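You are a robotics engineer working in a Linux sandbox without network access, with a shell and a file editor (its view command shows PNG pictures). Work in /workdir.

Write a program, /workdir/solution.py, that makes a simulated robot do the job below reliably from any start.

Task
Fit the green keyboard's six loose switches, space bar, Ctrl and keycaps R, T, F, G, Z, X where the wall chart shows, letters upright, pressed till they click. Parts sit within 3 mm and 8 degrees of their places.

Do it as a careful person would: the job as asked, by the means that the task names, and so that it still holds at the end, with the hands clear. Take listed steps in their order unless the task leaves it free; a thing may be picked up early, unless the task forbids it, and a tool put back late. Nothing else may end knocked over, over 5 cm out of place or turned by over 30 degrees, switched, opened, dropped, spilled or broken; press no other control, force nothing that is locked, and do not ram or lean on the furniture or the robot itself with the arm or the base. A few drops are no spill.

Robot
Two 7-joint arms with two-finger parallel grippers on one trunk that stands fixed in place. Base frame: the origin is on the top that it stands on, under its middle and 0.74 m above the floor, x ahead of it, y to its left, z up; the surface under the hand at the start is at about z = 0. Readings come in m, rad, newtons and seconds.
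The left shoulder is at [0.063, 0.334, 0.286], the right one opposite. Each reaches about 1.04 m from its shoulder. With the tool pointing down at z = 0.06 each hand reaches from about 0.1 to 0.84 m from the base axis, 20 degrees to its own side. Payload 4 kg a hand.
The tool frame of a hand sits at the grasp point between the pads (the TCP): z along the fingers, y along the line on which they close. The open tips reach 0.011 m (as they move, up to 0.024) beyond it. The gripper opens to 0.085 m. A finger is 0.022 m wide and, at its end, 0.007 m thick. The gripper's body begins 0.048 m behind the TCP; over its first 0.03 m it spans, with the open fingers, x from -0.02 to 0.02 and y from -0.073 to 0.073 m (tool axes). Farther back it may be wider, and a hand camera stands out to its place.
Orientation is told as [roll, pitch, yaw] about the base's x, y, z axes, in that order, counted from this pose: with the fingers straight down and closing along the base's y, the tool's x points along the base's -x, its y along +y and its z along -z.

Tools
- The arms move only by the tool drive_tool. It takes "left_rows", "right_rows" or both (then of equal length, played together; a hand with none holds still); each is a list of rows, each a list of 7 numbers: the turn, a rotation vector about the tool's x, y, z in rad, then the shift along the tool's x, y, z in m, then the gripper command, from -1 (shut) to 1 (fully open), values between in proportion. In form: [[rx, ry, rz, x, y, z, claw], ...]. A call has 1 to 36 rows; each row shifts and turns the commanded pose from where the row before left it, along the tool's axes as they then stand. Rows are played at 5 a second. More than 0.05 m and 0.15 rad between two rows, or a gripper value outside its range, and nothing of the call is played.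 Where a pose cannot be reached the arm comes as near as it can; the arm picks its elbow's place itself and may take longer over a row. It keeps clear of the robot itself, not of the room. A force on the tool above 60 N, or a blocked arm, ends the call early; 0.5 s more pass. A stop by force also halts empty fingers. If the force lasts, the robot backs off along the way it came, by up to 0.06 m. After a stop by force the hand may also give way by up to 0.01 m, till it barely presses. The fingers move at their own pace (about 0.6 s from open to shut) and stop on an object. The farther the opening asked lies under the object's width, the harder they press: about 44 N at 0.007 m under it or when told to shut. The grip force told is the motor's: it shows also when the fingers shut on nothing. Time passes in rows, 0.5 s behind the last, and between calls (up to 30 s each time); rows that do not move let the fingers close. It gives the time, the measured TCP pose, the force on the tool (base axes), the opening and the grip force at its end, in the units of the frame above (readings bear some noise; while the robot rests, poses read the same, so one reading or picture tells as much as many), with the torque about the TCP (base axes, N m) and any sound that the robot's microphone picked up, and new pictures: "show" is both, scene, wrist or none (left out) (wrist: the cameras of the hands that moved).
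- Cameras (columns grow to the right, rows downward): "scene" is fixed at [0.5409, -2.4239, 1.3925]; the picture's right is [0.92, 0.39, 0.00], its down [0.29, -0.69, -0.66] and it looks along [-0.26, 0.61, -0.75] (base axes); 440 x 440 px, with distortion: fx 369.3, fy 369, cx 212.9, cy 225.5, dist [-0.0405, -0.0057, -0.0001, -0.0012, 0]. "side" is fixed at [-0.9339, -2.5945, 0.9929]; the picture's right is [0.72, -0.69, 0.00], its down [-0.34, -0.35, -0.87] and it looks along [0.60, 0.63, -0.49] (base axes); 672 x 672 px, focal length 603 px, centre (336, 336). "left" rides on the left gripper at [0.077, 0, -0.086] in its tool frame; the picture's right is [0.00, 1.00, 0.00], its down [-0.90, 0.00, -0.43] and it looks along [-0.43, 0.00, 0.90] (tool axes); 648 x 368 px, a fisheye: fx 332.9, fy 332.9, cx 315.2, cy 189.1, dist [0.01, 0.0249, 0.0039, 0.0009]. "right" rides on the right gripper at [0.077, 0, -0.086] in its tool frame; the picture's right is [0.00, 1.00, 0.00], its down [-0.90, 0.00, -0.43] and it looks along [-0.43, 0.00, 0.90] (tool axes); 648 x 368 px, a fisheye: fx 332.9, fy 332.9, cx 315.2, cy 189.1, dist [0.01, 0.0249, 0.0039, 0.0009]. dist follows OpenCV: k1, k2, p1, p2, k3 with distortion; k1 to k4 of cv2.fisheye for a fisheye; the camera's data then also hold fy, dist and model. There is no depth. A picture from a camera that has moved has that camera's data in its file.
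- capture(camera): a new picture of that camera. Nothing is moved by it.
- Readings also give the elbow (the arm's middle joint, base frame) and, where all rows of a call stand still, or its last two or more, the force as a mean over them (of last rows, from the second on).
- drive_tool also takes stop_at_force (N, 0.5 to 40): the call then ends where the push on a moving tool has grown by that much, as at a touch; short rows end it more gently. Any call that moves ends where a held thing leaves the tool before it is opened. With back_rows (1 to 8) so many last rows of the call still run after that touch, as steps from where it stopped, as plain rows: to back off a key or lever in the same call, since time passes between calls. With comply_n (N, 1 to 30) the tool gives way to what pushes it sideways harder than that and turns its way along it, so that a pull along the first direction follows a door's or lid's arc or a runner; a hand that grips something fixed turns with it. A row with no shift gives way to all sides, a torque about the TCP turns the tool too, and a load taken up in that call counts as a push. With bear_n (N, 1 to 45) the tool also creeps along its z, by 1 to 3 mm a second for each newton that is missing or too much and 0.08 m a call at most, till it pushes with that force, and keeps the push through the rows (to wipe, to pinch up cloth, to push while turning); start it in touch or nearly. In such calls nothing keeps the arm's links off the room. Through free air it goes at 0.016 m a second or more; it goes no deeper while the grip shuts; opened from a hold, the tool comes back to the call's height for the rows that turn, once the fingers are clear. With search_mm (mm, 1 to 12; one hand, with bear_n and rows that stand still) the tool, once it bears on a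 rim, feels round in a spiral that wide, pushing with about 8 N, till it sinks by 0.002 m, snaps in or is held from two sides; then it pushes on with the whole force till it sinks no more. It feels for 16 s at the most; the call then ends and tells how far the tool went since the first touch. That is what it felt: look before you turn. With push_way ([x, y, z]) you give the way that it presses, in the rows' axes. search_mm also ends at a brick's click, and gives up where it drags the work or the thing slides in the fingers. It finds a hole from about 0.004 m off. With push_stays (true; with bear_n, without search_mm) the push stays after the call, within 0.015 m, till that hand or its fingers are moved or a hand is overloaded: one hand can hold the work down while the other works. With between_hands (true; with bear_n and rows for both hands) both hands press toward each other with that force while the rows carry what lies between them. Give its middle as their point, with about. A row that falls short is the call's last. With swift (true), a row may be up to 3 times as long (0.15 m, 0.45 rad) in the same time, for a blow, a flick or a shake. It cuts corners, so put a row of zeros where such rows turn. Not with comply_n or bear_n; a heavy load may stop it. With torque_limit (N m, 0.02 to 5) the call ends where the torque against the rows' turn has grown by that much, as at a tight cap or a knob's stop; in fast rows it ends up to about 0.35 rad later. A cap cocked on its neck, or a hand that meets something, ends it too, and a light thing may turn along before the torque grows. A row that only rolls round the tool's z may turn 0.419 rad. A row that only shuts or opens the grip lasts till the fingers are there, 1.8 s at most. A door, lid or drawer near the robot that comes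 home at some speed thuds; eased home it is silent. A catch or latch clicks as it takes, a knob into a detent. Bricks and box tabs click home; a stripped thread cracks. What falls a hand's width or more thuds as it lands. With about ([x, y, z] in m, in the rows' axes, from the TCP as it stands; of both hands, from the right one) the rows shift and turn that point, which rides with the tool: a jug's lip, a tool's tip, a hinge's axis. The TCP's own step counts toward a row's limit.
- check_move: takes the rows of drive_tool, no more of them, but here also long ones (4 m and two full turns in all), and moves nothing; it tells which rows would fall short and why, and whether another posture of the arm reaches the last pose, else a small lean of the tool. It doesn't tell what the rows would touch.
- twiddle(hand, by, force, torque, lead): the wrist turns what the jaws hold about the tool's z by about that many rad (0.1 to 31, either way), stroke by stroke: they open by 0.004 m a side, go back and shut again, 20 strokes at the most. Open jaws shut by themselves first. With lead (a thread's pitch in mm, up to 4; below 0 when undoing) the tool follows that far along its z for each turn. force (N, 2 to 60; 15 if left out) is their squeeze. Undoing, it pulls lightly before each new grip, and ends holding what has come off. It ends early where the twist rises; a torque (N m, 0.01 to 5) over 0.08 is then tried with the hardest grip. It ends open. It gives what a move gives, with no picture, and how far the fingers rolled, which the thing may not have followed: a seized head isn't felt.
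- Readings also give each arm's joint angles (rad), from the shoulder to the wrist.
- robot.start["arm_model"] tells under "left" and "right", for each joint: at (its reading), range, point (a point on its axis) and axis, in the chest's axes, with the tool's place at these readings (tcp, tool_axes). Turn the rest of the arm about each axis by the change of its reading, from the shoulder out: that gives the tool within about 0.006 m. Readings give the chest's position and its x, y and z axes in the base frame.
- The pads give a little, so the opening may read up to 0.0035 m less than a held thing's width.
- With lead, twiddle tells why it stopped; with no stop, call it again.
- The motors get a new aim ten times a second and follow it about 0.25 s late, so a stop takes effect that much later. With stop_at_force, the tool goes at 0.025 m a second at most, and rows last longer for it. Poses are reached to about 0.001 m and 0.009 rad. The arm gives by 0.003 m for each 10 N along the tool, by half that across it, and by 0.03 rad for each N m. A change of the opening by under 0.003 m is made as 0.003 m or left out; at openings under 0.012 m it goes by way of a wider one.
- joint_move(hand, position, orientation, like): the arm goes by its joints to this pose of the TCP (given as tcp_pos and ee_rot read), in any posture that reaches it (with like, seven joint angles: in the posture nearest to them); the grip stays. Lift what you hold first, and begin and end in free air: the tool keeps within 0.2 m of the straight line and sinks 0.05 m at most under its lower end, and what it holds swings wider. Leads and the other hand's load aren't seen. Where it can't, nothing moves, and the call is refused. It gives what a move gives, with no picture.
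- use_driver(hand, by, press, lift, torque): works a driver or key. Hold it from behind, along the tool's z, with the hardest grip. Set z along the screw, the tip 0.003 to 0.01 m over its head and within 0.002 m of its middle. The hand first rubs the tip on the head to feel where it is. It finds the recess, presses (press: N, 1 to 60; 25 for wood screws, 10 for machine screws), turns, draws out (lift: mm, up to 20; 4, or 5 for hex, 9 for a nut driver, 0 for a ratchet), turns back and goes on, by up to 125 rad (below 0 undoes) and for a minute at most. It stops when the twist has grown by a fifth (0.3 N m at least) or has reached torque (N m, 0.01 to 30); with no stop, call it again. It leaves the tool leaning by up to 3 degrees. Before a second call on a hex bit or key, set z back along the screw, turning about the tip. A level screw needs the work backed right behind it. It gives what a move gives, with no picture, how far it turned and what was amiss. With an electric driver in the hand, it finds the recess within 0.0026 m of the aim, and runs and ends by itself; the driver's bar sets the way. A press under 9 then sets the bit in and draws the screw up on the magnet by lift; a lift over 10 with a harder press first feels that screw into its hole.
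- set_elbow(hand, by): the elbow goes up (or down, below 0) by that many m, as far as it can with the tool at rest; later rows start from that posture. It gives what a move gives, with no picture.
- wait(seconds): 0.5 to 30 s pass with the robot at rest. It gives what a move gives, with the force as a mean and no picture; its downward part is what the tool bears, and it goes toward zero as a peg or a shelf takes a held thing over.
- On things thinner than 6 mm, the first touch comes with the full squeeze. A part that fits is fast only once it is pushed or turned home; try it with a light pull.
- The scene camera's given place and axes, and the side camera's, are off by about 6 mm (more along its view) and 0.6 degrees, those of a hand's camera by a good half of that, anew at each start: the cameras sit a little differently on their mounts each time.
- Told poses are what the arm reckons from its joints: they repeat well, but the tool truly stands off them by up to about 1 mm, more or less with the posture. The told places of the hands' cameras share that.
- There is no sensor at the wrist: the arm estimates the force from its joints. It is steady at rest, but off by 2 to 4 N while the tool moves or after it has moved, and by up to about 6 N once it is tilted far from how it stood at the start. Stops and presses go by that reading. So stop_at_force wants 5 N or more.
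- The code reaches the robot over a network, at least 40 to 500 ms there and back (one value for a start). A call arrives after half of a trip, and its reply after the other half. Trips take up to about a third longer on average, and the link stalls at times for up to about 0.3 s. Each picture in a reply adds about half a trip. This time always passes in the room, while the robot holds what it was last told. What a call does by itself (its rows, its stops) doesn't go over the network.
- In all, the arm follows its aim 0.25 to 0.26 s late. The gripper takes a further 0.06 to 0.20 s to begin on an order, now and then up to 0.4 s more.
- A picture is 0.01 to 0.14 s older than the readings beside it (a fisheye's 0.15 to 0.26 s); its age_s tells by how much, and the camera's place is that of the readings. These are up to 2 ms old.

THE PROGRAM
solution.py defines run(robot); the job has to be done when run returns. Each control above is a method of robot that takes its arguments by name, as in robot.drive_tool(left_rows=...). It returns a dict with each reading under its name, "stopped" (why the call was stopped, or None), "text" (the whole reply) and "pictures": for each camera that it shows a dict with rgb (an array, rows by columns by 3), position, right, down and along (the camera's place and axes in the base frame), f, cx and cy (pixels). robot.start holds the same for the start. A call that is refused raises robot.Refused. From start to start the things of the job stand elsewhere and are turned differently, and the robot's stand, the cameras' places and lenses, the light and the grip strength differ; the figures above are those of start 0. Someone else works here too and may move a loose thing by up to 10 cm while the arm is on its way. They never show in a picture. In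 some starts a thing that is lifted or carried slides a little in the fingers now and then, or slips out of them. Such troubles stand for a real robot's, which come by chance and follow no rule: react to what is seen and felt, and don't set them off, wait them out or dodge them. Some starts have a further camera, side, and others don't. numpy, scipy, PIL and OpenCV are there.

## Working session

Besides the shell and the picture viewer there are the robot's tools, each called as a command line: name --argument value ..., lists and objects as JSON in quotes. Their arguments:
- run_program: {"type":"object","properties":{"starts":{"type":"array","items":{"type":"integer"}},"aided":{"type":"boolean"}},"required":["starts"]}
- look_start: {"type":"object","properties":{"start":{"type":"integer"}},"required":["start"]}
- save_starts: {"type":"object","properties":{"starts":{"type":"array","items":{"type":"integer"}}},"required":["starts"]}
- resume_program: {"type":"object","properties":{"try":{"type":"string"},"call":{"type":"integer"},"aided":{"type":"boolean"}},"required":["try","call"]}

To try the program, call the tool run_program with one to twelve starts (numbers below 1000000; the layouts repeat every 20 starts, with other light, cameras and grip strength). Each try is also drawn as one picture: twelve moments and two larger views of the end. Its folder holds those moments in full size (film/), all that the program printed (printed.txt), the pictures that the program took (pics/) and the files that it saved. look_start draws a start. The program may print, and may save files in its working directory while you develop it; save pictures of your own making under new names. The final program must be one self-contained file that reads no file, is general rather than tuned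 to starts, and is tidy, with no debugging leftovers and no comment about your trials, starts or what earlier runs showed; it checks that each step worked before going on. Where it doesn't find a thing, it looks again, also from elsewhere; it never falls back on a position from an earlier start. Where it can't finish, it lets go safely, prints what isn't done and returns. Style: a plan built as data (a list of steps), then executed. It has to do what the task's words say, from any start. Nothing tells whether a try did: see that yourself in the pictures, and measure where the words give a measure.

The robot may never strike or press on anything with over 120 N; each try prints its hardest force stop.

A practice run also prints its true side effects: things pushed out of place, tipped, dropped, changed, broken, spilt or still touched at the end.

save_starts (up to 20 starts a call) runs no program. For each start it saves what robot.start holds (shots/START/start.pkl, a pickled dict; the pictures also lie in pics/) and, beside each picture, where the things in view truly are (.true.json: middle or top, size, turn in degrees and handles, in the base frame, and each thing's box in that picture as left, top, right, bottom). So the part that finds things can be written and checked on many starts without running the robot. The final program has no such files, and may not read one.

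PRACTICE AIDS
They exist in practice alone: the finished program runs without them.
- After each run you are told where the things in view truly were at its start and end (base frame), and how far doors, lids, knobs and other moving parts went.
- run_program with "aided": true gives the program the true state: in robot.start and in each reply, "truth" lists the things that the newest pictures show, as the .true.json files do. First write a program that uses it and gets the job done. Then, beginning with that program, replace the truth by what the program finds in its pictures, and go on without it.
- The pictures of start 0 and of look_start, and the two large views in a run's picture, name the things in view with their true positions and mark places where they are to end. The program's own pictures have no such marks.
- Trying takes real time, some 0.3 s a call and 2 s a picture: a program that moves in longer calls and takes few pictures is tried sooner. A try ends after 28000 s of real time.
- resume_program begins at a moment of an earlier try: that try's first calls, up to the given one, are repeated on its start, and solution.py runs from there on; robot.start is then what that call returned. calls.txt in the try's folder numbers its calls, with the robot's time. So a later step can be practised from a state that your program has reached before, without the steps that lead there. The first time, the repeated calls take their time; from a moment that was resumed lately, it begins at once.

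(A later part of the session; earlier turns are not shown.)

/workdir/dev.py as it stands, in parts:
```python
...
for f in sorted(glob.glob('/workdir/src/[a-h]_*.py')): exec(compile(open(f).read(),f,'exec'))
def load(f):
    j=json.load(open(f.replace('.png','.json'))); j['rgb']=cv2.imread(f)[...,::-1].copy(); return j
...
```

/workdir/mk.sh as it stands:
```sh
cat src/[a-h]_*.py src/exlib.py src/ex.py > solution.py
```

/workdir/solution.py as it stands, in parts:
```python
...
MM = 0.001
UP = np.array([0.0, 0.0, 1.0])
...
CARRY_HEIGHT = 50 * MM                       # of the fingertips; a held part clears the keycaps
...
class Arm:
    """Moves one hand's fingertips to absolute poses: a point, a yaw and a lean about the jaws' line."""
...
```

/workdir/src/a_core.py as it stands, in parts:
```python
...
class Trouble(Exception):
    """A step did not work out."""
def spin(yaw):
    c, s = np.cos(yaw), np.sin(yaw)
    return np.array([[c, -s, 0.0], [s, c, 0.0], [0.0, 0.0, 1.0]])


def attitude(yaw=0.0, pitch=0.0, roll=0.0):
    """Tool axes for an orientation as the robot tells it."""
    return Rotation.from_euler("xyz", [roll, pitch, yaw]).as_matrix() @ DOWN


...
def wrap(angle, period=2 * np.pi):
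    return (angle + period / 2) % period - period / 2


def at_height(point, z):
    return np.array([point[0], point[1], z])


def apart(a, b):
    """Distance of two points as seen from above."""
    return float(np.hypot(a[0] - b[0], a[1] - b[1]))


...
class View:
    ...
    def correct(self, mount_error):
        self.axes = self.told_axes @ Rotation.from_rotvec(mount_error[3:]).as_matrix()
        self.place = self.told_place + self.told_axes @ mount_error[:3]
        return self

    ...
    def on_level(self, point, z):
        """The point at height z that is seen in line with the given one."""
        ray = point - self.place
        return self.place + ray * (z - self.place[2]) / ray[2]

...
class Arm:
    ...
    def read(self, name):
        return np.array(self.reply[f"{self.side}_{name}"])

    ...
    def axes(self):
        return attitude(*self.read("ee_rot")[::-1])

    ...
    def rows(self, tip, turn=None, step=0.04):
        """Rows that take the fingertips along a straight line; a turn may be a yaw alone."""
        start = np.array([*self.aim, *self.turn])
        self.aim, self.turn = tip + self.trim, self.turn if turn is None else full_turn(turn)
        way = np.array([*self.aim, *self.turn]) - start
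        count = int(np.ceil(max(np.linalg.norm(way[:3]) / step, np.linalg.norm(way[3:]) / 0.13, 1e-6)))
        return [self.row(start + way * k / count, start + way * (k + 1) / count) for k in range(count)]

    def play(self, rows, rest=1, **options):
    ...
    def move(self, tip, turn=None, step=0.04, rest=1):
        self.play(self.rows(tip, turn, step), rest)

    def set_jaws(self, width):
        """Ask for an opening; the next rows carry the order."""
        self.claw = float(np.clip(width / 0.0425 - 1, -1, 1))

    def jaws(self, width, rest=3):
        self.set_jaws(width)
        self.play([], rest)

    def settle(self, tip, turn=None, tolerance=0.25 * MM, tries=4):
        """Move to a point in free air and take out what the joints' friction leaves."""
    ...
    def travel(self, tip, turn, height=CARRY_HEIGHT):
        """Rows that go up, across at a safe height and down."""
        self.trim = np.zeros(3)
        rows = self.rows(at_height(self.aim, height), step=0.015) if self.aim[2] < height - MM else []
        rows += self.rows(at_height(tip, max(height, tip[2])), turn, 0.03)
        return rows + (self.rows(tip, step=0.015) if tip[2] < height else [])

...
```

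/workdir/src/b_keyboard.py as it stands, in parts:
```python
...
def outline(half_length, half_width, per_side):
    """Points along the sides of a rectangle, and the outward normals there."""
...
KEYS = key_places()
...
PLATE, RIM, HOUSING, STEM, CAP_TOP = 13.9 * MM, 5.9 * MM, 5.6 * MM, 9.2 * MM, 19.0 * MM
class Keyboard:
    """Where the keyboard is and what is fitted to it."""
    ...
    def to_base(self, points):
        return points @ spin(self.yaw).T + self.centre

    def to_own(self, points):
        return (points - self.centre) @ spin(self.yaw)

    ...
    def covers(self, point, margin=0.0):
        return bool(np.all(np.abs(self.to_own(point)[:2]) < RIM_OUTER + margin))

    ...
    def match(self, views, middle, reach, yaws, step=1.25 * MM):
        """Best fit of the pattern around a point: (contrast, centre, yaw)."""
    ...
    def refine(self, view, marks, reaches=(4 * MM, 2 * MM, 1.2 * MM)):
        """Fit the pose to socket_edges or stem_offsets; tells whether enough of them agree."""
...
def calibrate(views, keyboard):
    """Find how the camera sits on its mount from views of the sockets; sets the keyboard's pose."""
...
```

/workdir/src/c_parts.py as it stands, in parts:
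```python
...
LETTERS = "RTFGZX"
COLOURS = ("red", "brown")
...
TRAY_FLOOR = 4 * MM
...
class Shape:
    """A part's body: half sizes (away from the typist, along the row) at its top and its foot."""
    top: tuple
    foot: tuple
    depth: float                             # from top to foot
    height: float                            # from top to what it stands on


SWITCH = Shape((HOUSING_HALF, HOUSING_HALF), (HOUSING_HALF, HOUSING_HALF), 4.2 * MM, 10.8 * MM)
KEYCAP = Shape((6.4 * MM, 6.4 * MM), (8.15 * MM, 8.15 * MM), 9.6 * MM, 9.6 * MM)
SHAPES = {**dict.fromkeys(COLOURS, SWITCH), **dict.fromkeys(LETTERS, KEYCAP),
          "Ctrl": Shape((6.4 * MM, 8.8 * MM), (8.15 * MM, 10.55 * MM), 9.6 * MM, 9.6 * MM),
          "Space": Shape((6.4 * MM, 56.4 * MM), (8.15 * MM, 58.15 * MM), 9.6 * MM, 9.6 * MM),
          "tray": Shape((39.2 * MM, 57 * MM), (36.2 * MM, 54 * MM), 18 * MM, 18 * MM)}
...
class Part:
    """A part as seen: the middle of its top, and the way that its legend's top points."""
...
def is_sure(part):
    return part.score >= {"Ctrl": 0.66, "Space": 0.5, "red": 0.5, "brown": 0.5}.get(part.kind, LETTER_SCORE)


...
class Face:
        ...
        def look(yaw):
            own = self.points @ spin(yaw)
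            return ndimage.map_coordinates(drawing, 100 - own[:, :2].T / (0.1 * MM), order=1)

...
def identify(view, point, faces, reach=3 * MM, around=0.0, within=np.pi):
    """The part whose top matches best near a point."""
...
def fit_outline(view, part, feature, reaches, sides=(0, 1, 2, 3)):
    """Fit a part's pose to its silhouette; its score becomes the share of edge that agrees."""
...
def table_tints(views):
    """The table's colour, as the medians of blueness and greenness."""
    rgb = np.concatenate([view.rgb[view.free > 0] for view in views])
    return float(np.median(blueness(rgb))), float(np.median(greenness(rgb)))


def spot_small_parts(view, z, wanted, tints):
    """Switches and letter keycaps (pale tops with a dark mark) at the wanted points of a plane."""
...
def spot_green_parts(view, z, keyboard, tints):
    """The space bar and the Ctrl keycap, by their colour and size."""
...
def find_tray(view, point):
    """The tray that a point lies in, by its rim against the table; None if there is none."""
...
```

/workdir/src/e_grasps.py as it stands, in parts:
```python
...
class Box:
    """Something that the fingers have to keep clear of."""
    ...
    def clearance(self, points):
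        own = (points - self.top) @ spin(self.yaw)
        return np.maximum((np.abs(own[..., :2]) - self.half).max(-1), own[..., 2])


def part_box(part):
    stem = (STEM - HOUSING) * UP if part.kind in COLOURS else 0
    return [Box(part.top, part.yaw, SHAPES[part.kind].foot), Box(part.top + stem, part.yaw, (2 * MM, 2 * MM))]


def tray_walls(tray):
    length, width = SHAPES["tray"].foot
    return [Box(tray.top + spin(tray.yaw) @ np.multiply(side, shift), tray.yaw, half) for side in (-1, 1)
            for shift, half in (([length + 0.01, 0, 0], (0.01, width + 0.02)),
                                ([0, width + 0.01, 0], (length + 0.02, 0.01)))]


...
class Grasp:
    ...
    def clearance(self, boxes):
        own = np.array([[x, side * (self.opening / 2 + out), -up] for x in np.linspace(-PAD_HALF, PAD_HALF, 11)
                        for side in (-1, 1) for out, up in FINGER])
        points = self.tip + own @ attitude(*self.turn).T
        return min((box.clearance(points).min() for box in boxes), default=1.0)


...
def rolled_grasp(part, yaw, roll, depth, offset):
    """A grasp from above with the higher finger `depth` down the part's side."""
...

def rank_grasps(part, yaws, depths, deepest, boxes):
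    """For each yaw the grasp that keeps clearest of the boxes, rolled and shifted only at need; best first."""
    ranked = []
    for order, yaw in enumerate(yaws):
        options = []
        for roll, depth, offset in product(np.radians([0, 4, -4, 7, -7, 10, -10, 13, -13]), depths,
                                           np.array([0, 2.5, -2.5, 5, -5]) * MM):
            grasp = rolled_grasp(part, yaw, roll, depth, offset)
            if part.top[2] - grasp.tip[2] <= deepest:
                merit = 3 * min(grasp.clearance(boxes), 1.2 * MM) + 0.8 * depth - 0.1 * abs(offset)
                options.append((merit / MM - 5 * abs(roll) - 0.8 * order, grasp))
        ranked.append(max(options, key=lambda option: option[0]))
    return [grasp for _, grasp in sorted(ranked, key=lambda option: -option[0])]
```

```bash
cd /workdir; python3 - <<'E'
s=open('src/e_grasps.py').read()
a=s.index('def rank_grasps')
s=s[:a]+'''def best_grasp(part, yaws, boxes):
    """The grasp that keeps clearest of the boxes, rolled and shifted only at need; early yaws are preferred."""
    shallowest, deepest = SHAPES[part.kind].grip
    options = []
    for order, roll, depth, offset in product(range(len(yaws)), np.radians([0, 4, -4, 7, -7, 10, -10, 13, -13]),
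                                              np.linspace(shallowest, deepest, 4),
                                              np.array([0, 2.5, -2.5, 5, -5]) * MM):
        grasp = rolled_grasp(part, yaws[order], roll, depth, offset)
        if part.top[2] - grasp.tip[2] < deepest + 0.3 * MM:
            merit = 3 * min(grasp.clearance(boxes), 1.2 * MM) + 0.8 * depth - 0.15 * abs(offset)
            options.append((merit / MM - 5 * abs(roll) - 0.8 * order, grasp))
    return max(options, key=lambda option: option[0])[1]


def best_slide(part, yaws, boxes):
    """The short shift of a hemmed-in part that leaves most room to grasp it."""
    def room(shift):
        moved = replace(part, top=part.top + shift)
        foot = moved.top - MM * UP + outline(*SHAPES[part.kind].foot, 5)[0] @ spin(part.yaw).T
        if min(box.clearance(foot).min() for box in boxes) < 2 * MM:
            return -np.inf
        return min(best_grasp(moved, yaws, boxes).clearance(boxes), 1.5 * MM) - 0.05 * np.linalg.norm(shift)

    return max((spin(way)[:, 0] * length for way in np.arange(8) * np.pi / 4
                for length in (5 * MM, 9 * MM, 15 * MM)), key=room)
'''
open('src/e_grasps.py','w').write(s)
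s=open('src/c_parts.py').read()
s=s.replace('''    height: float                            # from top to what it stands on
''','''    height: float                            # from top to what it stands on
    grip: tuple = ()                         # least and most that the fingers reach down its side
''')
s=s.replace("4.2 * MM, 10.8 * MM)","4.2 * MM, 10.8 * MM, (2.1 * MM, 2.8 * MM))")
s=s.replace("(8.15 * MM, 8.15 * MM), 9.6 * MM, 9.6 * MM)","(8.15 * MM, 8.15 * MM), 9.6 * MM, 9.6 * MM, (2.6 * MM, 4.1 * MM))")
s=s.replace('''"Ctrl": Shape((6.4 * MM, 8.8 * MM), (8.15 * MM, 10.55 * MM), 9.6 * MM, 9.6 * MM),''','''"Ctrl": replace(KEYCAP, top=(6.4 * MM, 8.8 * MM), foot=(8.15 * MM, 10.55 * MM), grip=(3 * MM, 6 * MM)),''')
s=s.replace('''"Space": Shape((6.4 * MM, 56.4 * MM), (8.15 * MM, 58.15 * MM), 9.6 * MM, 9.6 * MM),''','''"Space": replace(KEYCAP, top=(6.4 * MM, 56.4 * MM), foot=(8.15 * MM, 58.15 * MM), grip=(3 * MM, 6 * MM)),''')
open('src/c_parts.py','w').write(s)
E
cat > src/f_job.py <<'E'


# ---------------------------------------------------------------- the job

SHOULDER = np.array([0.063, -0.334, 0.286])
CHART_POSES = ((0.44, 0.06, 0.39), (0.44, -0.06, 0.42), (0.44, 0.18, 0.36), (0.36, 0.06, 0.44))
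SURVEY_PLACES = ((0.41, -0.2), (0.25, -0.2), (0.25, 0.17), (0.41, 0.17))
SURVEY_HEIGHT = 0.16
# Over the empty sockets: the fingertips' place, and the turn.
CALIBRATION_POSES = (((0.04, 0.03, 0.09), (0, 0, 0)), ((0, 0, 0.035), (0.5, 0, 0)), ((0, 0, 0.035), (0, 0.3, 0)),
                     ((0.02, 0, 0.035), (0, -0.3, 0)), ((0, 0, 0.035), (-0.8, 0, 0)),
                     ((0, 0, 0.035), (-2.0, 0, 0)), ((0, 0, 0.035), (-3.0, 0, 0)))
OVERHEAD = np.array([55 * MM, 0, 0])         # from a point to the fingertips, with the camera above the point
TRIES = 5


def wrist_allows(point, yaw):
    """Whether the right wrist has that yaw in its range at a point."""
    return -5.7 < yaw - np.arctan2(*(point - SHOULDER)[1::-1]) < -0.3


def face_of(kind):
    return "switch" if kind in COLOURS else kind


@dataclass
class Hold:
    """A part in the jaws: its pose relative to the hand, and the grasp that took it."""
    kind: str
    top: np.ndarray
    yaw: float
    grasp: Grasp


class Job:
    def __init__(self, robot):
        self.robot, self.arm = robot, Arm(robot, "right")
        self.keyboard = Keyboard()
        self.chart, self.tints, self.hold = {}, None, None
        self.loose = []

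    # ------------------------------------------------------------ getting ready

    def park_left_hand(self):
        left = Arm(self.robot, "left")
        left.set_jaws(0)
        yaw = 1.0 + 0.4 * left.read("joint angles")[6]
        left.play(left.rows(np.array([0.3, left.tip[1], 0.33])) + left.rows(np.array([0.2, 0.6, 0.33]), yaw))

    def read_chart(self):
        self.arm.set_jaws(0)
        for place in CHART_POSES:
            self.chart = read_chart(self.arm.look(self.arm.rows(np.array(place), (0, -1.4, 0))), self.keyboard.sockets)
            if self.chart:
                return
        raise Trouble("the wall chart is not made out")

    def survey(self):
        self.arm.set_jaws(0)
        return [self.arm.look(self.arm.travel(at_height(place, SURVEY_HEIGHT), 0, SURVEY_HEIGHT))
                for place in SURVEY_PLACES]

    def find_keyboard(self, views):
        """Find the keyboard in some views, then look at it from above."""
        arm, keyboard = self.arm, self.keyboard
        _, centre, yaw = keyboard.match(views, np.array([0.3, 0.05, 0]), 0.25, np.arange(-0.6, 0.61, 0.06))
        view = arm.look(arm.travel(centre + spin(yaw) @ [0.03, 0, 0.13], yaw))
        score, centre, yaw = keyboard.match([view], centre, 0.05, yaw + np.arange(-5, 6) * 0.02)
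        note('kb', score, mm(centre), yaw)
        if score < 0.12:
            raise Trouble("the keyboard is not found")
        keyboard.centre, keyboard.yaw = centre, yaw

    def study_table(self):
        arm, keyboard = self.arm, self.keyboard
        overview = self.survey()
        self.tints = table_tints(overview)
        self.find_keyboard(overview)
        views = [arm.look(arm.rows(keyboard.to_base(np.add(place, [0, -0.09, 0])), np.add(turn, [keyboard.yaw, 0, 0])))
                 for place, turn in CALIBRATION_POSES]
        arm.mount_error = calibrate(views, keyboard)
        self.note_parts([view.correct(arm.mount_error) for view in overview])

    # ------------------------------------------------------------ finding parts

    def note_parts(self, views):
        seen = []
        for view in views:
            seen += spot_small_parts(view, 14 * MM, lambda point: not self.keyboard.covers(point), self.tints)
            seen += spot_green_parts(view, KEYCAP.height, self.keyboard, self.tints)
        self.loose = []
        for part in sorted(seen, key=lambda part: -part.score):
            if all(apart(part.top, other.top) > 9 * MM for other in self.loose):
                self.loose.append(part)
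        note('loose', ' '.join(part.kind for part in self.loose))

    def look_down_on(self, point):
        """A close view with the camera above a point."""
        self.arm.set_jaws(9 * MM)
        for yaw in (0.0, -0.6, -1.2):
            tip = at_height(point + spin(yaw) @ OVERHEAD, CARRY_HEIGHT)
            if wrist_allows(tip, yaw):
                break
        return self.arm.look(self.arm.travel(tip, yaw))

    def recognise(self, view, part, reach):
        """The same part in another view, or None."""
        if part.kind == "Space":
            found = fit_outline(view, part, greenness, (reach, 2 * MM, 1.5 * MM))
        else:
            found = identify(view, part.top, [face_of(part.kind)], reach, part.yaw, 0.6)
        return found if is_sure(found) else None

    def find(self, kind):
        """Look closely at a loose part of a kind; gives the part and what is around it."""
        for attempt in range(2):
            if attempt:
                self.note_parts(self.survey())
            alike = [part for part in self.loose if face_of(part.kind) == face_of(kind)]
            while alike:
                guess = min(alike, key=lambda part: (part.kind != kind, part.top[0]))
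                view = self.look_down_on(guess.top)
                part = self.recognise(view, guess, 5 * MM)
                note(' seen', guess.kind, part and (part.kind, round(part.score, 2)))
                self.loose = [other for other in self.loose if other is not guess] + [part] * bool(part)
                alike = [other for other in alike if other is not guess]
                if part and part.kind == kind:
                    return part, self.surroundings(view, part)
        raise Trouble(f"no loose {kind} is to be seen")

    def surroundings(self, view, part):
        """Boxes for what is near a part; also sets the part's height by what it stands on."""
        tray = find_tray(view, part.top)
        floor = TRAY_FLOOR if tray else 0.0
        part.top = view.on_level(part.top, floor + SHAPES[part.kind].height)
        if part.kind in COLOURS:
            square = tray.yaw if tray else self.keyboard.yaw
            part.yaw = square + wrap(part.yaw - square, np.pi / 2)
        near = spot_small_parts(view, floor + 10 * MM, lambda point: 9 * MM < apart(point, part.top) < 0.06, self.tints)
        boxes = [box for other in near for box in part_box(other)]
        return boxes + (tray_walls(tray) if tray else []) + [Box(floor * UP, 0, (9, 9))]

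    # ------------------------------------------------------------ picking up

    def grasp_yaws(self, part, key):
        """Yaws of the hand that suit both the part and its place, best first."""
        quarters = {"Space": (-1, 1, -3), "Ctrl": (-2, -1, 0, -3)}.get(part.kind, (0, -1, -2, -3))
        yaws = []
        for quarter in quarters:
            turn = quarter * np.pi / 2
            if wrist_allows(self.keyboard.key(key), self.keyboard.yaw + turn) or part.kind == "Space":
                yaws += [yaw for yaw in wrap(part.yaw + turn) - np.array([0, 2 * np.pi]) if wrist_allows(part.top, yaw)]
        if not yaws:
            raise Trouble(f"the wrist cannot turn to the {part.kind}")
        return yaws[:2]

    def touch(self, top):
        """Feel for the height of a part's top with the fingertips."""
        self.arm.move(top + 2.5 * MM * UP, step=0.01, rest=0)
        self.arm.move(top - 2.5 * MM * UP, step=2 * MM)
        return self.arm.tip[2]

    def slide(self, part, shift):
        """Draw a part along with the fingertips on its top."""
        arm = self.arm
        arm.play(arm.travel(part.top + 10 * MM * UP, 0.0), 0)
        top = at_height(part.top, self.touch(part.top))
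        arm.play(arm.rows(top - 1.2 * MM * UP) + arm.rows(top + shift - 1.2 * MM * UP, step=1.5 * MM))
        arm.move(top + shift + 10 * MM * UP, step=4 * MM, rest=0)
        part.top = part.top + shift

    def pick_up(self, kind, key):
        arm = self.arm
        for attempt in range(3):
            part, boxes = self.find(kind)
            yaws = self.grasp_yaws(part, key)
            grasp = best_grasp(part, yaws, boxes)
            if grasp.clearance(boxes) > 0.4 * MM or attempt == 2:
                break
            shift = best_slide(part, yaws, boxes)
            note(' slide', mm(part.top), mm(shift), mm(grasp.clearance(boxes)))
            self.slide(part, shift)
        clear = grasp.clearance(boxes)

        view = arm.look(arm.travel(part.top + 30 * MM * UP, grasp.turn[0]))
        again = self.recognise(view, part, 3 * MM) if kind != "Space" else part
        if not again:
            raise Trouble(f"the {kind} is no longer where it was")
        height = self.touch(again.top)
        if abs(height - part.top[2]) > 1.9 * MM:
            raise Trouble(f"the {kind} is not felt where it was seen")
        top = view.on_level(again.top, height) if kind != "Space" else at_height(part.top, height)
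        note(' pick', kind, 'seen-shift', mm(top - part.top), 'turn', np.degrees(grasp.turn - [part.yaw, 0, 0]).round(), 'clear', mm(clear))
        grasp.tip = grasp.tip + top - part.top
        self.close_on(grasp, top[2] - grasp.tip[2] + 3 * MM)
        self.hold = Hold(kind, arm.axes.T @ (top - arm.tip), part.yaw - grasp.turn[0], grasp)
        self.loose = [other for other in self.loose if other is not part]
        arm.move(grasp.tip + 8 * MM * UP, step=4 * MM, rest=0)

    def close_on(self, grasp, run_up):
        """Go in along the fingers and squeeze; checks that the part is between them."""
        arm = self.arm
        start = grasp.tip - run_up * attitude(*grasp.turn)[:, 2]
        arm.move(start + 2 * MM * UP, rest=0)
        arm.set_jaws(grasp.opening)
        arm.move(start + 2 * MM * UP, grasp.turn, rest=2)
        arm.settle(start)
        arm.move(grasp.tip, step=1.5 * MM)
        for _ in range(2):
            short = arm.tip[2] - grasp.tip[2]
            if abs(short) > 0.25 * MM:
                arm.trim[2] = np.clip(arm.trim[2] - short, -MM, MM)
                arm.move(grasp.tip)
        e0, f0 = mm(arm.axes.T @ (arm.tip - grasp.tip)), arm.read("contact_force")[2]
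        if arm.tip[2] > grasp.tip[2] + MM:
            note('  blocked', e0, f0)
            raise Trouble("something is in the fingers' way")
        arm.jaws(grasp.width + 0.5 * MM, 2)
        arm.jaws(grasp.width - 3 * MM, 3)
        note('  in', e0, f0, 'shut', mm(arm.axes.T @ (arm.tip - grasp.tip)), mm(arm.opening), arm.read("grip_force"))
        if abs(arm.opening - grasp.width) > 1.5 * MM or arm.read("grip_force") < 8:
            raise Trouble("the jaws did not close on the part")

    # ------------------------------------------------------------ fitting

    def sight_keyboard(self, tip_of, yaw_of, marks):
        """Go to a pose given relative to the keyboard and measure the keyboard from there."""
        arm, keyboard = self.arm, self.keyboard
        for attempt in range(3):
            view = arm.look(arm.travel(tip_of(), yaw_of()))
            score, centre, _ = keyboard.match([view], keyboard.centre, 0.11, [keyboard.yaw])
            before = keyboard.centre
            if score > 0.1 and apart(centre, keyboard.centre) < 5 * MM and keyboard.refine(view, marks):
                note('  kb', round(score, 2), mm(keyboard.centre - before)[:2])
                return view
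            note('  kb lost', round(score, 2), mm(centre - before))
            self.find_keyboard([arm.look(arm.travel(keyboard.to_base(np.array([0.03, 0, 0.18])), keyboard.yaw))])
        raise Trouble("the keyboard cannot be measured")

    def measure_hold(self, view):
        """Update where the part sits in the jaws."""
        hold = self.hold
        part = Part(hold.kind, view.tip + view.tool_axes @ hold.top, view.yaw + hold.yaw)
        if hold.kind in COLOURS:
            part = fit_outline(view, part, paleness, (3 * MM, MM, MM))
        elif hold.kind == "Space":
            part = fit_outline(view, part, greenness, (3 * MM, 1.5 * MM))
        else:
            part = identify(view, part.top, [hold.kind], 4 * MM, part.yaw, 0.3)
        top = view.tool_axes.T @ (part.top - view.tip)
        note('  hold', mm(hold.top), mm(top), round(part.score, 2), round(wrap(part.yaw - view.yaw - hold.yaw), 3))
        if hold.kind != "Space":
            if not is_sure(part):
                raise Trouble(f"the {hold.kind} is not seen in the jaws")
            hold.top = top

    def bring_over(self, key, marks):
        """Carry the part over its key; gives the hand's yaw there and the way from the tips to the part's top."""
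        keyboard, hold = self.keyboard, self.hold
        period = np.pi if hold.kind == "Space" else 2 * np.pi
        turn = wrap(-hold.yaw + period / 2 - 0.5, period) - period / 2 + 0.5
        view = self.sight_keyboard(lambda: at_height(keyboard.key(key), CARRY_HEIGHT), lambda: keyboard.yaw + turn, marks)
        self.measure_hold(view)
        return keyboard.yaw + turn, attitude(keyboard.yaw + turn) @ hold.top

    def let_go(self):
        self.arm.jaws(self.hold.grasp.width + 4 * MM)
        self.hold = None
        self.arm.move(self.arm.aim + 12 * MM * UP, step=5 * MM, rest=0)

    def insert_switch(self, key):
        """Lower the held switch to the plate and circle until it sinks into the socket."""
        arm, keyboard = self.arm, self.keyboard
        for attempt in range(2):
            yaw, lead = self.bring_over(key, keyboard.socket_edges)
            tip = keyboard.key(key, SWITCH.height) - lead
            arm.move(tip + 4 * MM * UP, yaw, step=0.015, rest=0)
            arm.settle(tip + MM * UP, tolerance=0.2 * MM)
            arm.move(tip - 1.5 * MM * UP, step=0.5 * MM)
            out = [mm(arm.tip - tip)]
            for radius in np.arange(1, 13) * 0.2 * MM:
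                if arm.tip[2] < tip[2] - 0.9 * MM:
                    note('  sunk', len(out) - 1, out[0], out[-1])
                    return self.let_go()
                arm.play([row for way in np.arange(8) * np.pi / 4
                          for row in arm.rows(tip + spin(way) @ [radius, 0, -1.5 * MM])], 0)
                out.append(mm(arm.tip - tip))
            note('  not sunk', *out)
        raise Trouble(f"the switch does not sink into the socket of {key}")

    def set_keycap(self, key):
        """Let the held keycap down onto its stem, the fingers staying above the keycaps around it."""
        arm, keyboard = self.arm, self.keyboard
        yaw, lead = self.bring_over(key, keyboard.stem_offsets)
        tip = keyboard.key(key, CAP_TOP + MM) - lead
        if key in LETTERS:
            tip[2] = keyboard.centre[2] + CAP_TOP + 0.7 * MM
        arm.move(tip + 6 * MM * UP, yaw, step=0.015, rest=0)
        arm.settle(tip + 2 * MM * UP)
        arm.move(tip, step=MM)
        note('  set', mm(arm.tip - tip), arm.read("contact_force")[2])
        self.let_go()

    def inspect(self, kind, key):
        """Whether the part is seen on its key, upright and in place."""
        keyboard = self.keyboard
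        self.arm.set_jaws(0)
        marks = keyboard.socket_edges if kind in COLOURS else keyboard.stem_offsets
        view = self.sight_keyboard(lambda: at_height(keyboard.to_base(KEYS[key] + OVERHEAD), CARRY_HEIGHT),
                                   lambda: keyboard.yaw, marks)
        place = Part(kind, keyboard.key(key, HOUSING + MM if kind in COLOURS else CAP_TOP), keyboard.yaw)
        part = self.recognise(view, place, 3 * MM)
        note('  on key', part and (part.kind, round(part.score, 2), mm(keyboard.to_own(part.top) - KEYS[key])[:2].tolist(), round(np.degrees(part.yaw - place.yaw), 1)))
        return kind == "Space" or bool(part) and apart(part.top, place.top) < 2 * MM and abs(wrap(part.yaw - place.yaw)) < 0.14

    def press(self, kind, key):
        """Press with the shut fingers, which stay off the neighbours, until the part snaps in."""
        arm, keyboard = self.arm, self.keyboard
        crosswise = kind in COLOURS or key in ("Space", "Ctrl", "X")
        aside = {"Home": (0, 1), "R": (2, 0), "T": (2, 0), "F": (-2, 0), "G": (-2, 0), "Z": (-2, 0), "X": (0, -2)}
        above, seated = (STEM + 4 * MM, HOUSING) if kind in COLOURS else (CAP_TOP + 4 * MM, CAP_TOP - 3 * MM)
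        tip = keyboard.to_base(KEYS[key] + [*np.multiply(aside.get(key, (0, 0)), MM), above])
        arm.set_jaws(0)
        arm.play(arm.travel(tip + 5 * MM * UP, keyboard.yaw - crosswise * np.pi / 2), 0)
        arm.settle(tip)
        arm.heard = ""
        out = []
        for overtravel in np.array([2, 5, 7, 9, 11, 13]) * MM:
            arm.move(at_height(tip, keyboard.centre[2] + seated - overtravel), step=2 * MM)
            out.append((float(mm(arm.tip[2] - keyboard.centre[2])), float(arm.read("contact_force")[2])))
            if "snap" in arm.heard:
                break
        note('  press', arm.heard, out)
        arm.move(tip, step=4 * MM, rest=0)
        if "snap" not in arm.heard:
            raise Trouble(f"{key} did not click home")

    def fit(self, kind, key):
        self.pick_up(kind, key)
        if kind in COLOURS:
            self.insert_switch(key)
            self.keyboard.sockets.discard(key)
        else:
            self.set_keycap(key)
            self.keyboard.caps.add(key)
        if not self.inspect(kind, key):
            raise Trouble(f"the {kind} does not sit on {key}")
        self.press(kind, key)
E
cat > src/exlib.py <<'E'
def mm(x,d=1): return np.round(np.array(x)*1e3,d)
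LOG=[]
def note(*a):
    LOG.append(' '.join(map(str,a))); open('log.txt','w').write('\n'.join(LOG)+'\n')
E
cat > src/ex.py <<'E'
def run(robot):
    job=Job(robot); job.park_left_hand(); job.read_chart(); job.study_table()
    plan=[(c,k) for k,c in job.chart.items()]+[(k,k) for k in ('Space','Ctrl',*LETTERS)]
    for kind,key in plan:
        note('==',kind,key,job.arm.reply['time'])
        try: job.fit(kind,key)
        except Trouble as e:
            note('TROUBLE',e); print(key,e)
            job.arm.jaws(0.021); job.hold=None
    job.arm.play(job.arm.travel(np.array([0.35,0,0.2]),0))
E
sed -i 's#^def load#exec(open("/workdir/src/exlib.py").read())\ndef note(*a): print(*a)\ndef load#' dev.py
sh mk.sh; python3 -c "import solution"
```

```text
(no output)
```

run_program --starts '[60,74]'

```text
start 60: the program ran to its end; ended at 817 s after 459 calls; force stops 0; side effects: none; picture: runs/021_start60/film.png
truly, at the start (base frame, m): red key switch middle [0.388, 0.069, 0.01], turned -118.0 degrees; red key switch middle [0.392, 0.035, 0.01], turned -96.0 degrees; red key switch middle [0.398, 0.003, 0.01], turned -85.0 degrees; red key switch middle [0.42, 0.073, 0.01], turned -69.0 degrees; brown key switch middle [0.424, 0.042, 0.01], turned -72.0 degrees; brown key switch middle [0.429, 0.006, 0.01], turned -74.0 degrees; letter keycap middle [0.384, 0.22, 0.009], turned -73.0 degrees; letter keycap middle [0.38, 0.184, 0.009], turned -99.0 degrees; letter keycap middle [0.379, 0.151, 0.009], turned -78.0 degrees; letter keycap middle [0.419, 0.217, 0.009], turned -93.0 degrees; letter keycap middle [0.417, 0.182, 0.009], turned -77.0 degrees; letter keycap middle [0.413, 0.146, 0.009], turned -84.0 degrees; space bar middle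 [0.442, -0.115, 0.005], turned -39.0 degrees; control keycap middle [0.331, -0.145, 0.005], turned 2.0 degrees; kettle lid middle [0.611, 0.404, 0.215], turned to -0.0 degrees (shut 0.0, open 82.0); keycap middle [0.52, -0.03, 0.028], turned -81.0 degrees
truly, at the end (base frame, m): red key switch middle [0.317, 0.044, 0.015], turned -87.0 degrees; red key switch middle [0.318, 0.025, 0.014], turned -87.0 degrees; red key switch middle [0.322, -0.051, 0.018], turned 3.0 degrees; red key switch middle [0.32, -0.022, 0.015], turned -87.0 degrees; brown key switch middle [0.445, -0.115, 0.017], turned 54.0 degrees; brown key switch middle [0.433, 0.0, 0.01], turned -60.0 degrees; letter keycap middle [0.407, 0.2, 0.009], turned -73.0 degrees; letter keycap middle [0.293, 0.128, 0.028], turned -87.0 degrees; letter keycap middle [0.274, 0.142, 0.028], turned -87.0 degrees; letter keycap middle [0.277, 0.123, 0.029], turned -89.0 degrees; letter keycap middle [0.252, 0.188, 0.028], turned -87.0 degrees; letter keycap middle [0.253, 0.169, 0.029], turned -88.0 degrees; space bar middle [0.443, -0.115, 0.005], turned -38.0 degrees; control keycap middle [0.231, 0.227, 0.028], turned -90.0 degrees; equals key socket middle [0.319, 0.006, 0.007], slid to -0.0 (shut 0.0, open 0.0); back key socket middle [0.32, -0.022, 0.007], slid to -0.0 (shut 0.0, open 0.0)
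truly, parts that move: kettle lid turns from 0 (shut) to 82 (open) degrees: -0 at the start, -0 to -0 on the way, -0 at the end; desk fan vanes turns from 0 (shut) to 180 (open) degrees: 0 at the start, 0 to 0 on the way, 0 at the end; right key socket slides from 0 (shut) to 0 (open) mm: -0 at the start, -0 to -0 on the way, -0 at the end; end key socket slides from 0 (shut) to 0 (open) mm: -0 at the start, -0 to -0 on the way, -0 at the end; minus key socket slides from 0 (shut) to 0 (open) mm: -0 at the start, -0 to -0 on the way, -0 at the end; zero key socket slides from 0 (shut) to 0 (open) mm: -0 at the start, -0 to -0 on the way, -0 at the end; quote key socket slides from 0 (shut) to 0 (open) mm: -0 at the start, -0 to -0 on the way, -0 at the end; shift key socket slides from 0 (shut) to 0 (open) mm: -0 at the start, -0 to -0 on the way, -0 at the end
0 the switch does not sink into the socket of 0
= the red is not seen in the jaws
Back the switch does not sink into the socket of Back
Home the switch does not sink into the socket of Home
O the brown is not felt where it was seen
Space the Space is not felt where it was seen
R the R is not felt where it was seen
G the G is not seen in the jaws
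X the X is not seen in the jaws

start 74: the program ran to its end; ended at 827 s after 533 calls; force stops 0; side effects: none; picture: runs/021_start74/film.png
truly, at the start (base frame, m): red key switch middle [0.388, 0.019, 0.01], turned -118.0 degrees; red key switch middle [0.392, -0.015, 0.01], turned -96.0 degrees; red key switch middle [0.398, -0.047, 0.01], turned -85.0 degrees; red key switch middle [0.42, 0.023, 0.01], turned -69.0 degrees; brown key switch middle [0.424, -0.008, 0.01], turned -72.0 degrees; brown key switch middle [0.429, -0.044, 0.01], turned -74.0 degrees; letter keycap middle [0.381, 0.169, 0.009], turned -70.0 degrees; letter keycap middle [0.379, 0.133, 0.009], turned -96.0 degrees; letter keycap middle [0.379, 0.101, 0.009], turned -75.0 degrees; letter keycap middle [0.416, 0.168, 0.009], turned -90.0 degrees; letter keycap middle [0.416, 0.133, 0.009], turned -75.0 degrees; letter keycap middle [0.414, 0.097, 0.009], turned -81.0 degrees; space bar middle [0.349, -0.217, 0.005], turned 128.0 degrees; control keycap middle [0.365, -0.129, 0.005], turned 86.0 degrees; kettle lid middle [0.611, 0.354, 0.215], turned to -0.0 degrees (shut 0.0, open 82.0); lid middle [0.71, 0.15, 0.21], turned -90.0 degrees
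truly, at the end (base frame, m): red key switch middle [0.316, -0.007, 0.014], turned -87.0 degrees; red key switch middle [0.317, -0.026, 0.014], turned -87.0 degrees; red key switch middle [0.318, -0.045, 0.014], turned -87.0 degrees; red key switch middle [0.319, -0.074, 0.014], turned -87.0 degrees; brown key switch middle [0.321, -0.102, 0.014], turned -87.0 degrees; brown key switch middle [0.43, -0.041, 0.01], turned -74.0 degrees; letter keycap middle [0.291, 0.096, 0.028], turned -86.0 degrees; letter keycap middle [0.292, 0.077, 0.028], turned -88.0 degrees; letter keycap middle [0.347, 0.124, 0.005], turned 124.0 degrees; letter keycap middle [0.273, 0.072, 0.029], turned -88.0 degrees; letter keycap middle [0.251, 0.137, 0.028], turned -87.0 degrees; letter keycap middle [0.421, 0.1, 0.009], turned -81.0 degrees; space bar middle [0.236, 0.058, 0.028], turned 91.0 degrees; control keycap middle [0.23, 0.176, 0.028], turned -89.0 degrees; zero key socket middle [0.316, -0.007, 0.007], slid to -0.0 (shut 0.0, open 0.0); minus key socket middle [0.317, -0.026, 0.007], slid to -0.0 (shut 0.0, open 0.0)
truly, parts that move: kettle lid turns from 0 (shut) to 82 (open) degrees: -0 at the start, -0 to -0 on the way, -0 at the end; home key socket slides from 0 (shut) to 0 (open) mm: -0 at the start, -0 to 0.3 on the way, -0 at the end; right key socket slides from 0 (shut) to 0 (open) mm: -0 at the start, -0 to -0 on the way, -0 at the end; end key socket slides from 0 (shut) to 0 (open) mm: -0 at the start, -0 to -0 on the way, -0 at the end; switch stem slides from 0 (shut) to 3 (open) mm: -0 at the start, -0 to 3.2 on the way, -0 at the end; minus key socket slides from 0 (shut) to 0 (open) mm: -0 at the start, -0 to -0 on the way, -0 at the end; zero key socket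 slides from 0 (shut) to 0 (open) mm: -0 at the start, -0 to -0 on the way, -0 at the end; quote key socket slides from 0 (shut) to 0 (open) mm: -0 at the start, -0 to -0 on the way, -0 at the end
O the jaws did not close on the part
F the right arm stopped: stopped in row 7 (right hand): the held thing left the tool; the commanded pose is now the measured one
G the G is not seen in the jaws
X the right arm stopped: stopped in row 3 (right hand): the held thing left the tool; the commanded pose is now the measured one
```

```bash
cd /workdir; cat runs/021_start60/log.txt | cut -c1-220
```

```text
kb 0.27786952 [273.8  89.7  13.9] 0.03999999999999938
loose X R F Z T red red Ctrl red G brown brown red Space
== red 0 38.9
 seen red ('red', 0.92)
 pick red seen-shift [-0.1  0.4  0.1] turn [-0.  0.  0.] clear 1.6
  in [0.  0.2 0.8] 1.8 shut [0.1 0.3 0.7] 12.7 16.1
  kb 0.38 [ 0.2 -0. ]
  hold [ 4.9 -0.3 -3.5] [ 3.   0.2 -3.5] 1.0 0.006
  not sunk [0.4 0.7 0.5] [0.2 0.7 0.5] [0.2 0.6 0.5] [0.1 0.5 0.5] [-0.   0.4  0.4] [-0.   0.2  0.4] [ 0.3 -0.   0.4] [-0.1 -0.7 -0.7] [-0.2 -0.7 -0.8] [ 0.1 -0.6 -0.8] [-0.1 -0.5 -0.7] [-0.3 -0.4 -0.8] [-0.1 -0.4 -0.7]
  kb 0.38 [ 0.6 -1.3]
  hold [ 3.   0.2 -3.5] [ 3.   0.2 -3.5] 1.0 0.007
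  not sunk [ 0.2 -0.   0.3] [0.3 0.1 0.3] [0.4 0.2 0.3] [0.5 0.  0.3] [0.5 0.  0.3] [0.5 0.  0.3] [0.7 0.  0.3] [0.3 0.1 0.3] [-0.2 -0.4 -0.5] [-0.1 -0.4 -0.4] [-0.8 -0.5 -0.4] [-0.8 -0.5 -0.4] [-0.7 -0.5 -0.4]
TROUBLE the switch does not sink into the socket of 0
== red - 154.1
 seen red ('red', 0.91)
 pick red seen-shift [ 0.4  0.1 -0. ] turn [-0.  0.  0.] clear 3.4
  in [ 0.2 -0.3  0.7] 3.0 shut [ 0.2 -0.3  0.7] 12.7 16.3
  kb 0.39 [0.4 0.3]
  hold [-0.2  0.3 -3.5] [-0.4 -0.2 -3.5] 0.75 -0.002
  sunk 6 [ 0.  -0.   0.3] [ 0.3 -0.7 -1. ]
  kb 0.27 [-0.2  0.1]
  on key ('red', 0.89, [-0.3, -0.1], np.float64(-1.0))
  press heard: clickheard: snap [(6.7, 8.8), (6.4, 15.6), (5.5, 17.6)]
== red = 223.7
 seen red ('red', 0.91)
 pick red seen-shift [-0.   0.1  0. ] turn [-0.  0. -4.] clear 1.3
  in [-0.6 -0.1 -0.1] 1.3 shut [-0.5 -0.2 -0.1] 13.3 15.7
  kb 0.38 [0.3 1.7]
  hold [ 0.5  0.1 -2.7] [ 0.4 -0.8 -2.7] 0.42 -0.067
TROUBLE the red is not seen in the jaws
== red Back 251.0
 seen red ('red', 0.86)
 pick red seen-shift [-0.6 -0.5  0.2] turn [0. 0. 4.] clear 1.3
  in [-0.4 -0.2  0.7] 1.8 shut [-0.4 -0.  -0.2] 13.3 16.7
  kb 0.38 [-0.7 -1.6]
  hold [ 0.4  0.1 -2.8] [-0.   0.2 -2.8] 1.0 0.037
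  not sunk [-0.1  1.7  3.3] [-0.1  1.7  3.2] [0.1 2.  3. ] [0.8 2.2 2.5] [0.8 2.2 2.4] [0.9 2.2 2.2] [1.2 2.3 2. ] [1.6 2.4 1.4] [1.8 2.3 1.2] [1.9 2.4 1. ] [1.9 2.2 0.9] [2.  2.1 0.9] [1.9 1.9 1. ]
  kb 0.39 [ 0.5 -0.6]
  hold [-0.   0.2 -2.8] [-0.   0.2 -2.8] 1.0 0.036
  not sunk [-0.   1.1  0.7] [0.1 1.  0.7] [0.4 1.1 0.7] [0.5 1.2 0.8] [0.6 1.2 0.9] [0.7 1.1 0.8] [0.8 1.1 0.8] [0.8 1.1 0.8] [0.9 0.1 0.6] [ 0.4 -0.5  0.6] [-0.  -0.4  0. ] [ 0.8 -0.5 -0.7] [ 0.5 -0.4 -0.2]
TROUBLE the switch does not sink into the socket of Back
== brown Home 350.2
 seen brown ('brown', 0.89)
 pick brown seen-shift [-0.6 -0.1  0.5] turn [0. 0. 0.] clear 8.0
  in [ 0.1  0.2 -0.4] 1.9 shut [ 0.3  0.1 -0.3] 12.7 16.9
  kb 0.4 [ 0.6 -0.2]
  hold [-0.3 -0.1 -2.5] [-0.7  0.3 -2.5] 1.0 0.002
  not sunk [0.3 2.4 4.8] [0.4 2.3 4.8] [0.5 2.3 4.5] [0.5 2.3 4.4] [0.4 2.3 4.4] [0.5 2.2 4.4] [0.6 2.2 4.4] [0.6 2.1 4.3] [0.7 2.  4.4] [0.7 2.  4.3] [0.8 1.9 4.3] [0.8 1.8 4.3] [0.7 2.  4.4]
  kb 0.41 [-0.1 -0.5]
  hold [-0.7  0.3 -2.5] [-2.1  0.2 -2.5] 1.0 0.011
  not sunk [0.3 2.1 4.3] [0.3 2.2 4.3] [0.4 2.2 4.3] [0.3 2.1 4.3] [0.3 2.1 4.3] [0.4 2.1 4.3] [0.5 2.1 4.2] [0.6 2.  4.3] [0.6 2.  4.3] [0.6 1.9 4.3] [0.6 1.9 4.3] [0.7 1.8 4.3] [0.8 1.6 4.1]
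TROUBLE the switch does not sink into the socket of Home
== brown O 454.3
 seen brown ('brown', 0.87)
TROUBLE the brown is not felt where it was seen
== Space Space 464.9
 seen Space ('Space', 0.72)
TROUBLE the Space is not felt where it was seen
== Ctrl Ctrl 476.1
 seen Ctrl ('Ctrl', 0.88)
 pick Ctrl seen-shift [ 0.5  0.2 -0. ] turn [-180.    0.    0.] clear 3.6
  in [-0.1  0.3  0. ] 2.9 shut [-0.1  0.3  0. ] 20.8 16.8
  kb 0.22 [0.5 0.1]
  hold [ 0.1 -0.3 -6. ] [-0.3  0.2 -6. ] 0.71 0.027
  set [ 0.1 -0.2  0.7] 1.3
  kb 0.29 [-1.3  0.7]
  on key ('Ctrl', 0.85, [0.2, -0.4], np.float64(0.6))
  press heard: snap [(16.9, 5.3), (16.7, 10.6), (16.6, 13.5), (16.4, 16.8), (15.8, 18.9)]
== R R 540.5
 seen R ('R', 0.92)
 slide [382.5 220.1  13.6] [ 10.6 -10.6   0. ] -0.2
 seen R ('R', 0.93)
 slide [394.2 207.7  13.6] [ 10.6 -10.6   0. ] -0.1
 seen R ('R', 0.93)
TROUBLE the R is not felt where it was seen
== T T 578.3
 seen T None
loose R X F T Z G brown Space
 seen T ('T', 0.96)
 pick T seen-shift [-0.4 -0.1  0.2] turn [-0.  0.  0.] clear 1.5
  in [-0.5  0.5 -0.2] 1.8 shut [-0.5  0.3  0.1] 16.1 17.7
  kb 0.36 [0.8 0.3]
  hold [ 0.5 -0.3 -4.2] [ 0.3  0.5 -4.2] 0.95 0.001
  set [ 0.6  0.2 -0.1] 3.1
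  kb 0.31 [-0.3 -0.1]
  on key ('T', 0.95, [-0.4, 0.1], np.float64(-0.4))
  press heard: snap [(16.9, 6.4), (16.6, 11.7), (16.3, 14.7), (15.6, 17.0)]
== F F 653.0
 seen F ('F', 0.95)
 pick F seen-shift [ 0.1 -0.3 -0. ] turn [ -0.   0. -10.] clear 1.3
  in [ 0.1 -0.4 -0.1] 2.9 shut [ 0.3 -0.6 -0. ] 16.4 18.3
  kb 0.37 [0.  0.2]
  hold [ 4.7  0.1 -4. ] [ 4.2  0.3 -4. ] 0.9 -0.054
  set [0.7 0.2 0.3] 1.4
  kb 0.31 [-0.1  0.1]
  on key ('F', 0.94, [-0.2, 0.2], np.float64(1.8))
  press heard: snap [(16.8, 5.1), (16.6, 10.7), (16.5, 14.2), (15.6, 17.3)]
== G G 705.0
 seen G ('G', 0.9)
 pick G seen-shift [0.4 1.  0.1] turn [-90.   0.  10.] clear 1.2
  in [-0.1  0.   0.2] 2.6 shut [-0.2 -0.1  0.1] 16.4 17.9
  kb 0.2 [-0.1  0.1]
  hold [ 0.1  0.5 -4.1] [ 0.4  0.4 -4.1] 0.66 -0.189
TROUBLE the G is not seen in the jaws
== Z Z 735.3
 seen Z ('Z', 0.95)
 pick Z seen-shift [-0.4 -0.3  0.3] turn [0. 0. 0.] clear 2.3
  in [-0.6  0.4  0. ] 1.7 shut [-0.6  0.5  0. ] 16.1 17.9
  kb 0.29 [ 0.2 -0.8]
  hold [ 0.6 -0.5 -4.1] [ 1.   0.3 -4.1] 0.95 -0.016
  set [ 0.1 -0.  -0.1] 2.5
  kb 0.31 [-0.2  0.5]
  on key ('Z', 0.93, [0.3, -0.2], np.float64(-1.1))
  press heard: snap [(16.9, 7.6), (16.7, 12.5), (16.4, 15.6), (15.5, 17.4)]
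== X X 784.7
 seen X ('X', 0.95)
 pick X seen-shift [-0.3  0.2 -0. ] turn [-90.   0.  10.] clear 1.0
  in [ 0.2 -0.1  0.2] 3.0 shut [ 0.2 -0.2  0.1] 16.4 16.4
  kb 0.23 [ 0.4 -0.2]
  hold [-0.2  0.7 -4.1] [-0.3  0.6 -4.1] 0.77 0.089
TROUBLE the X is not seen in the jaws
```

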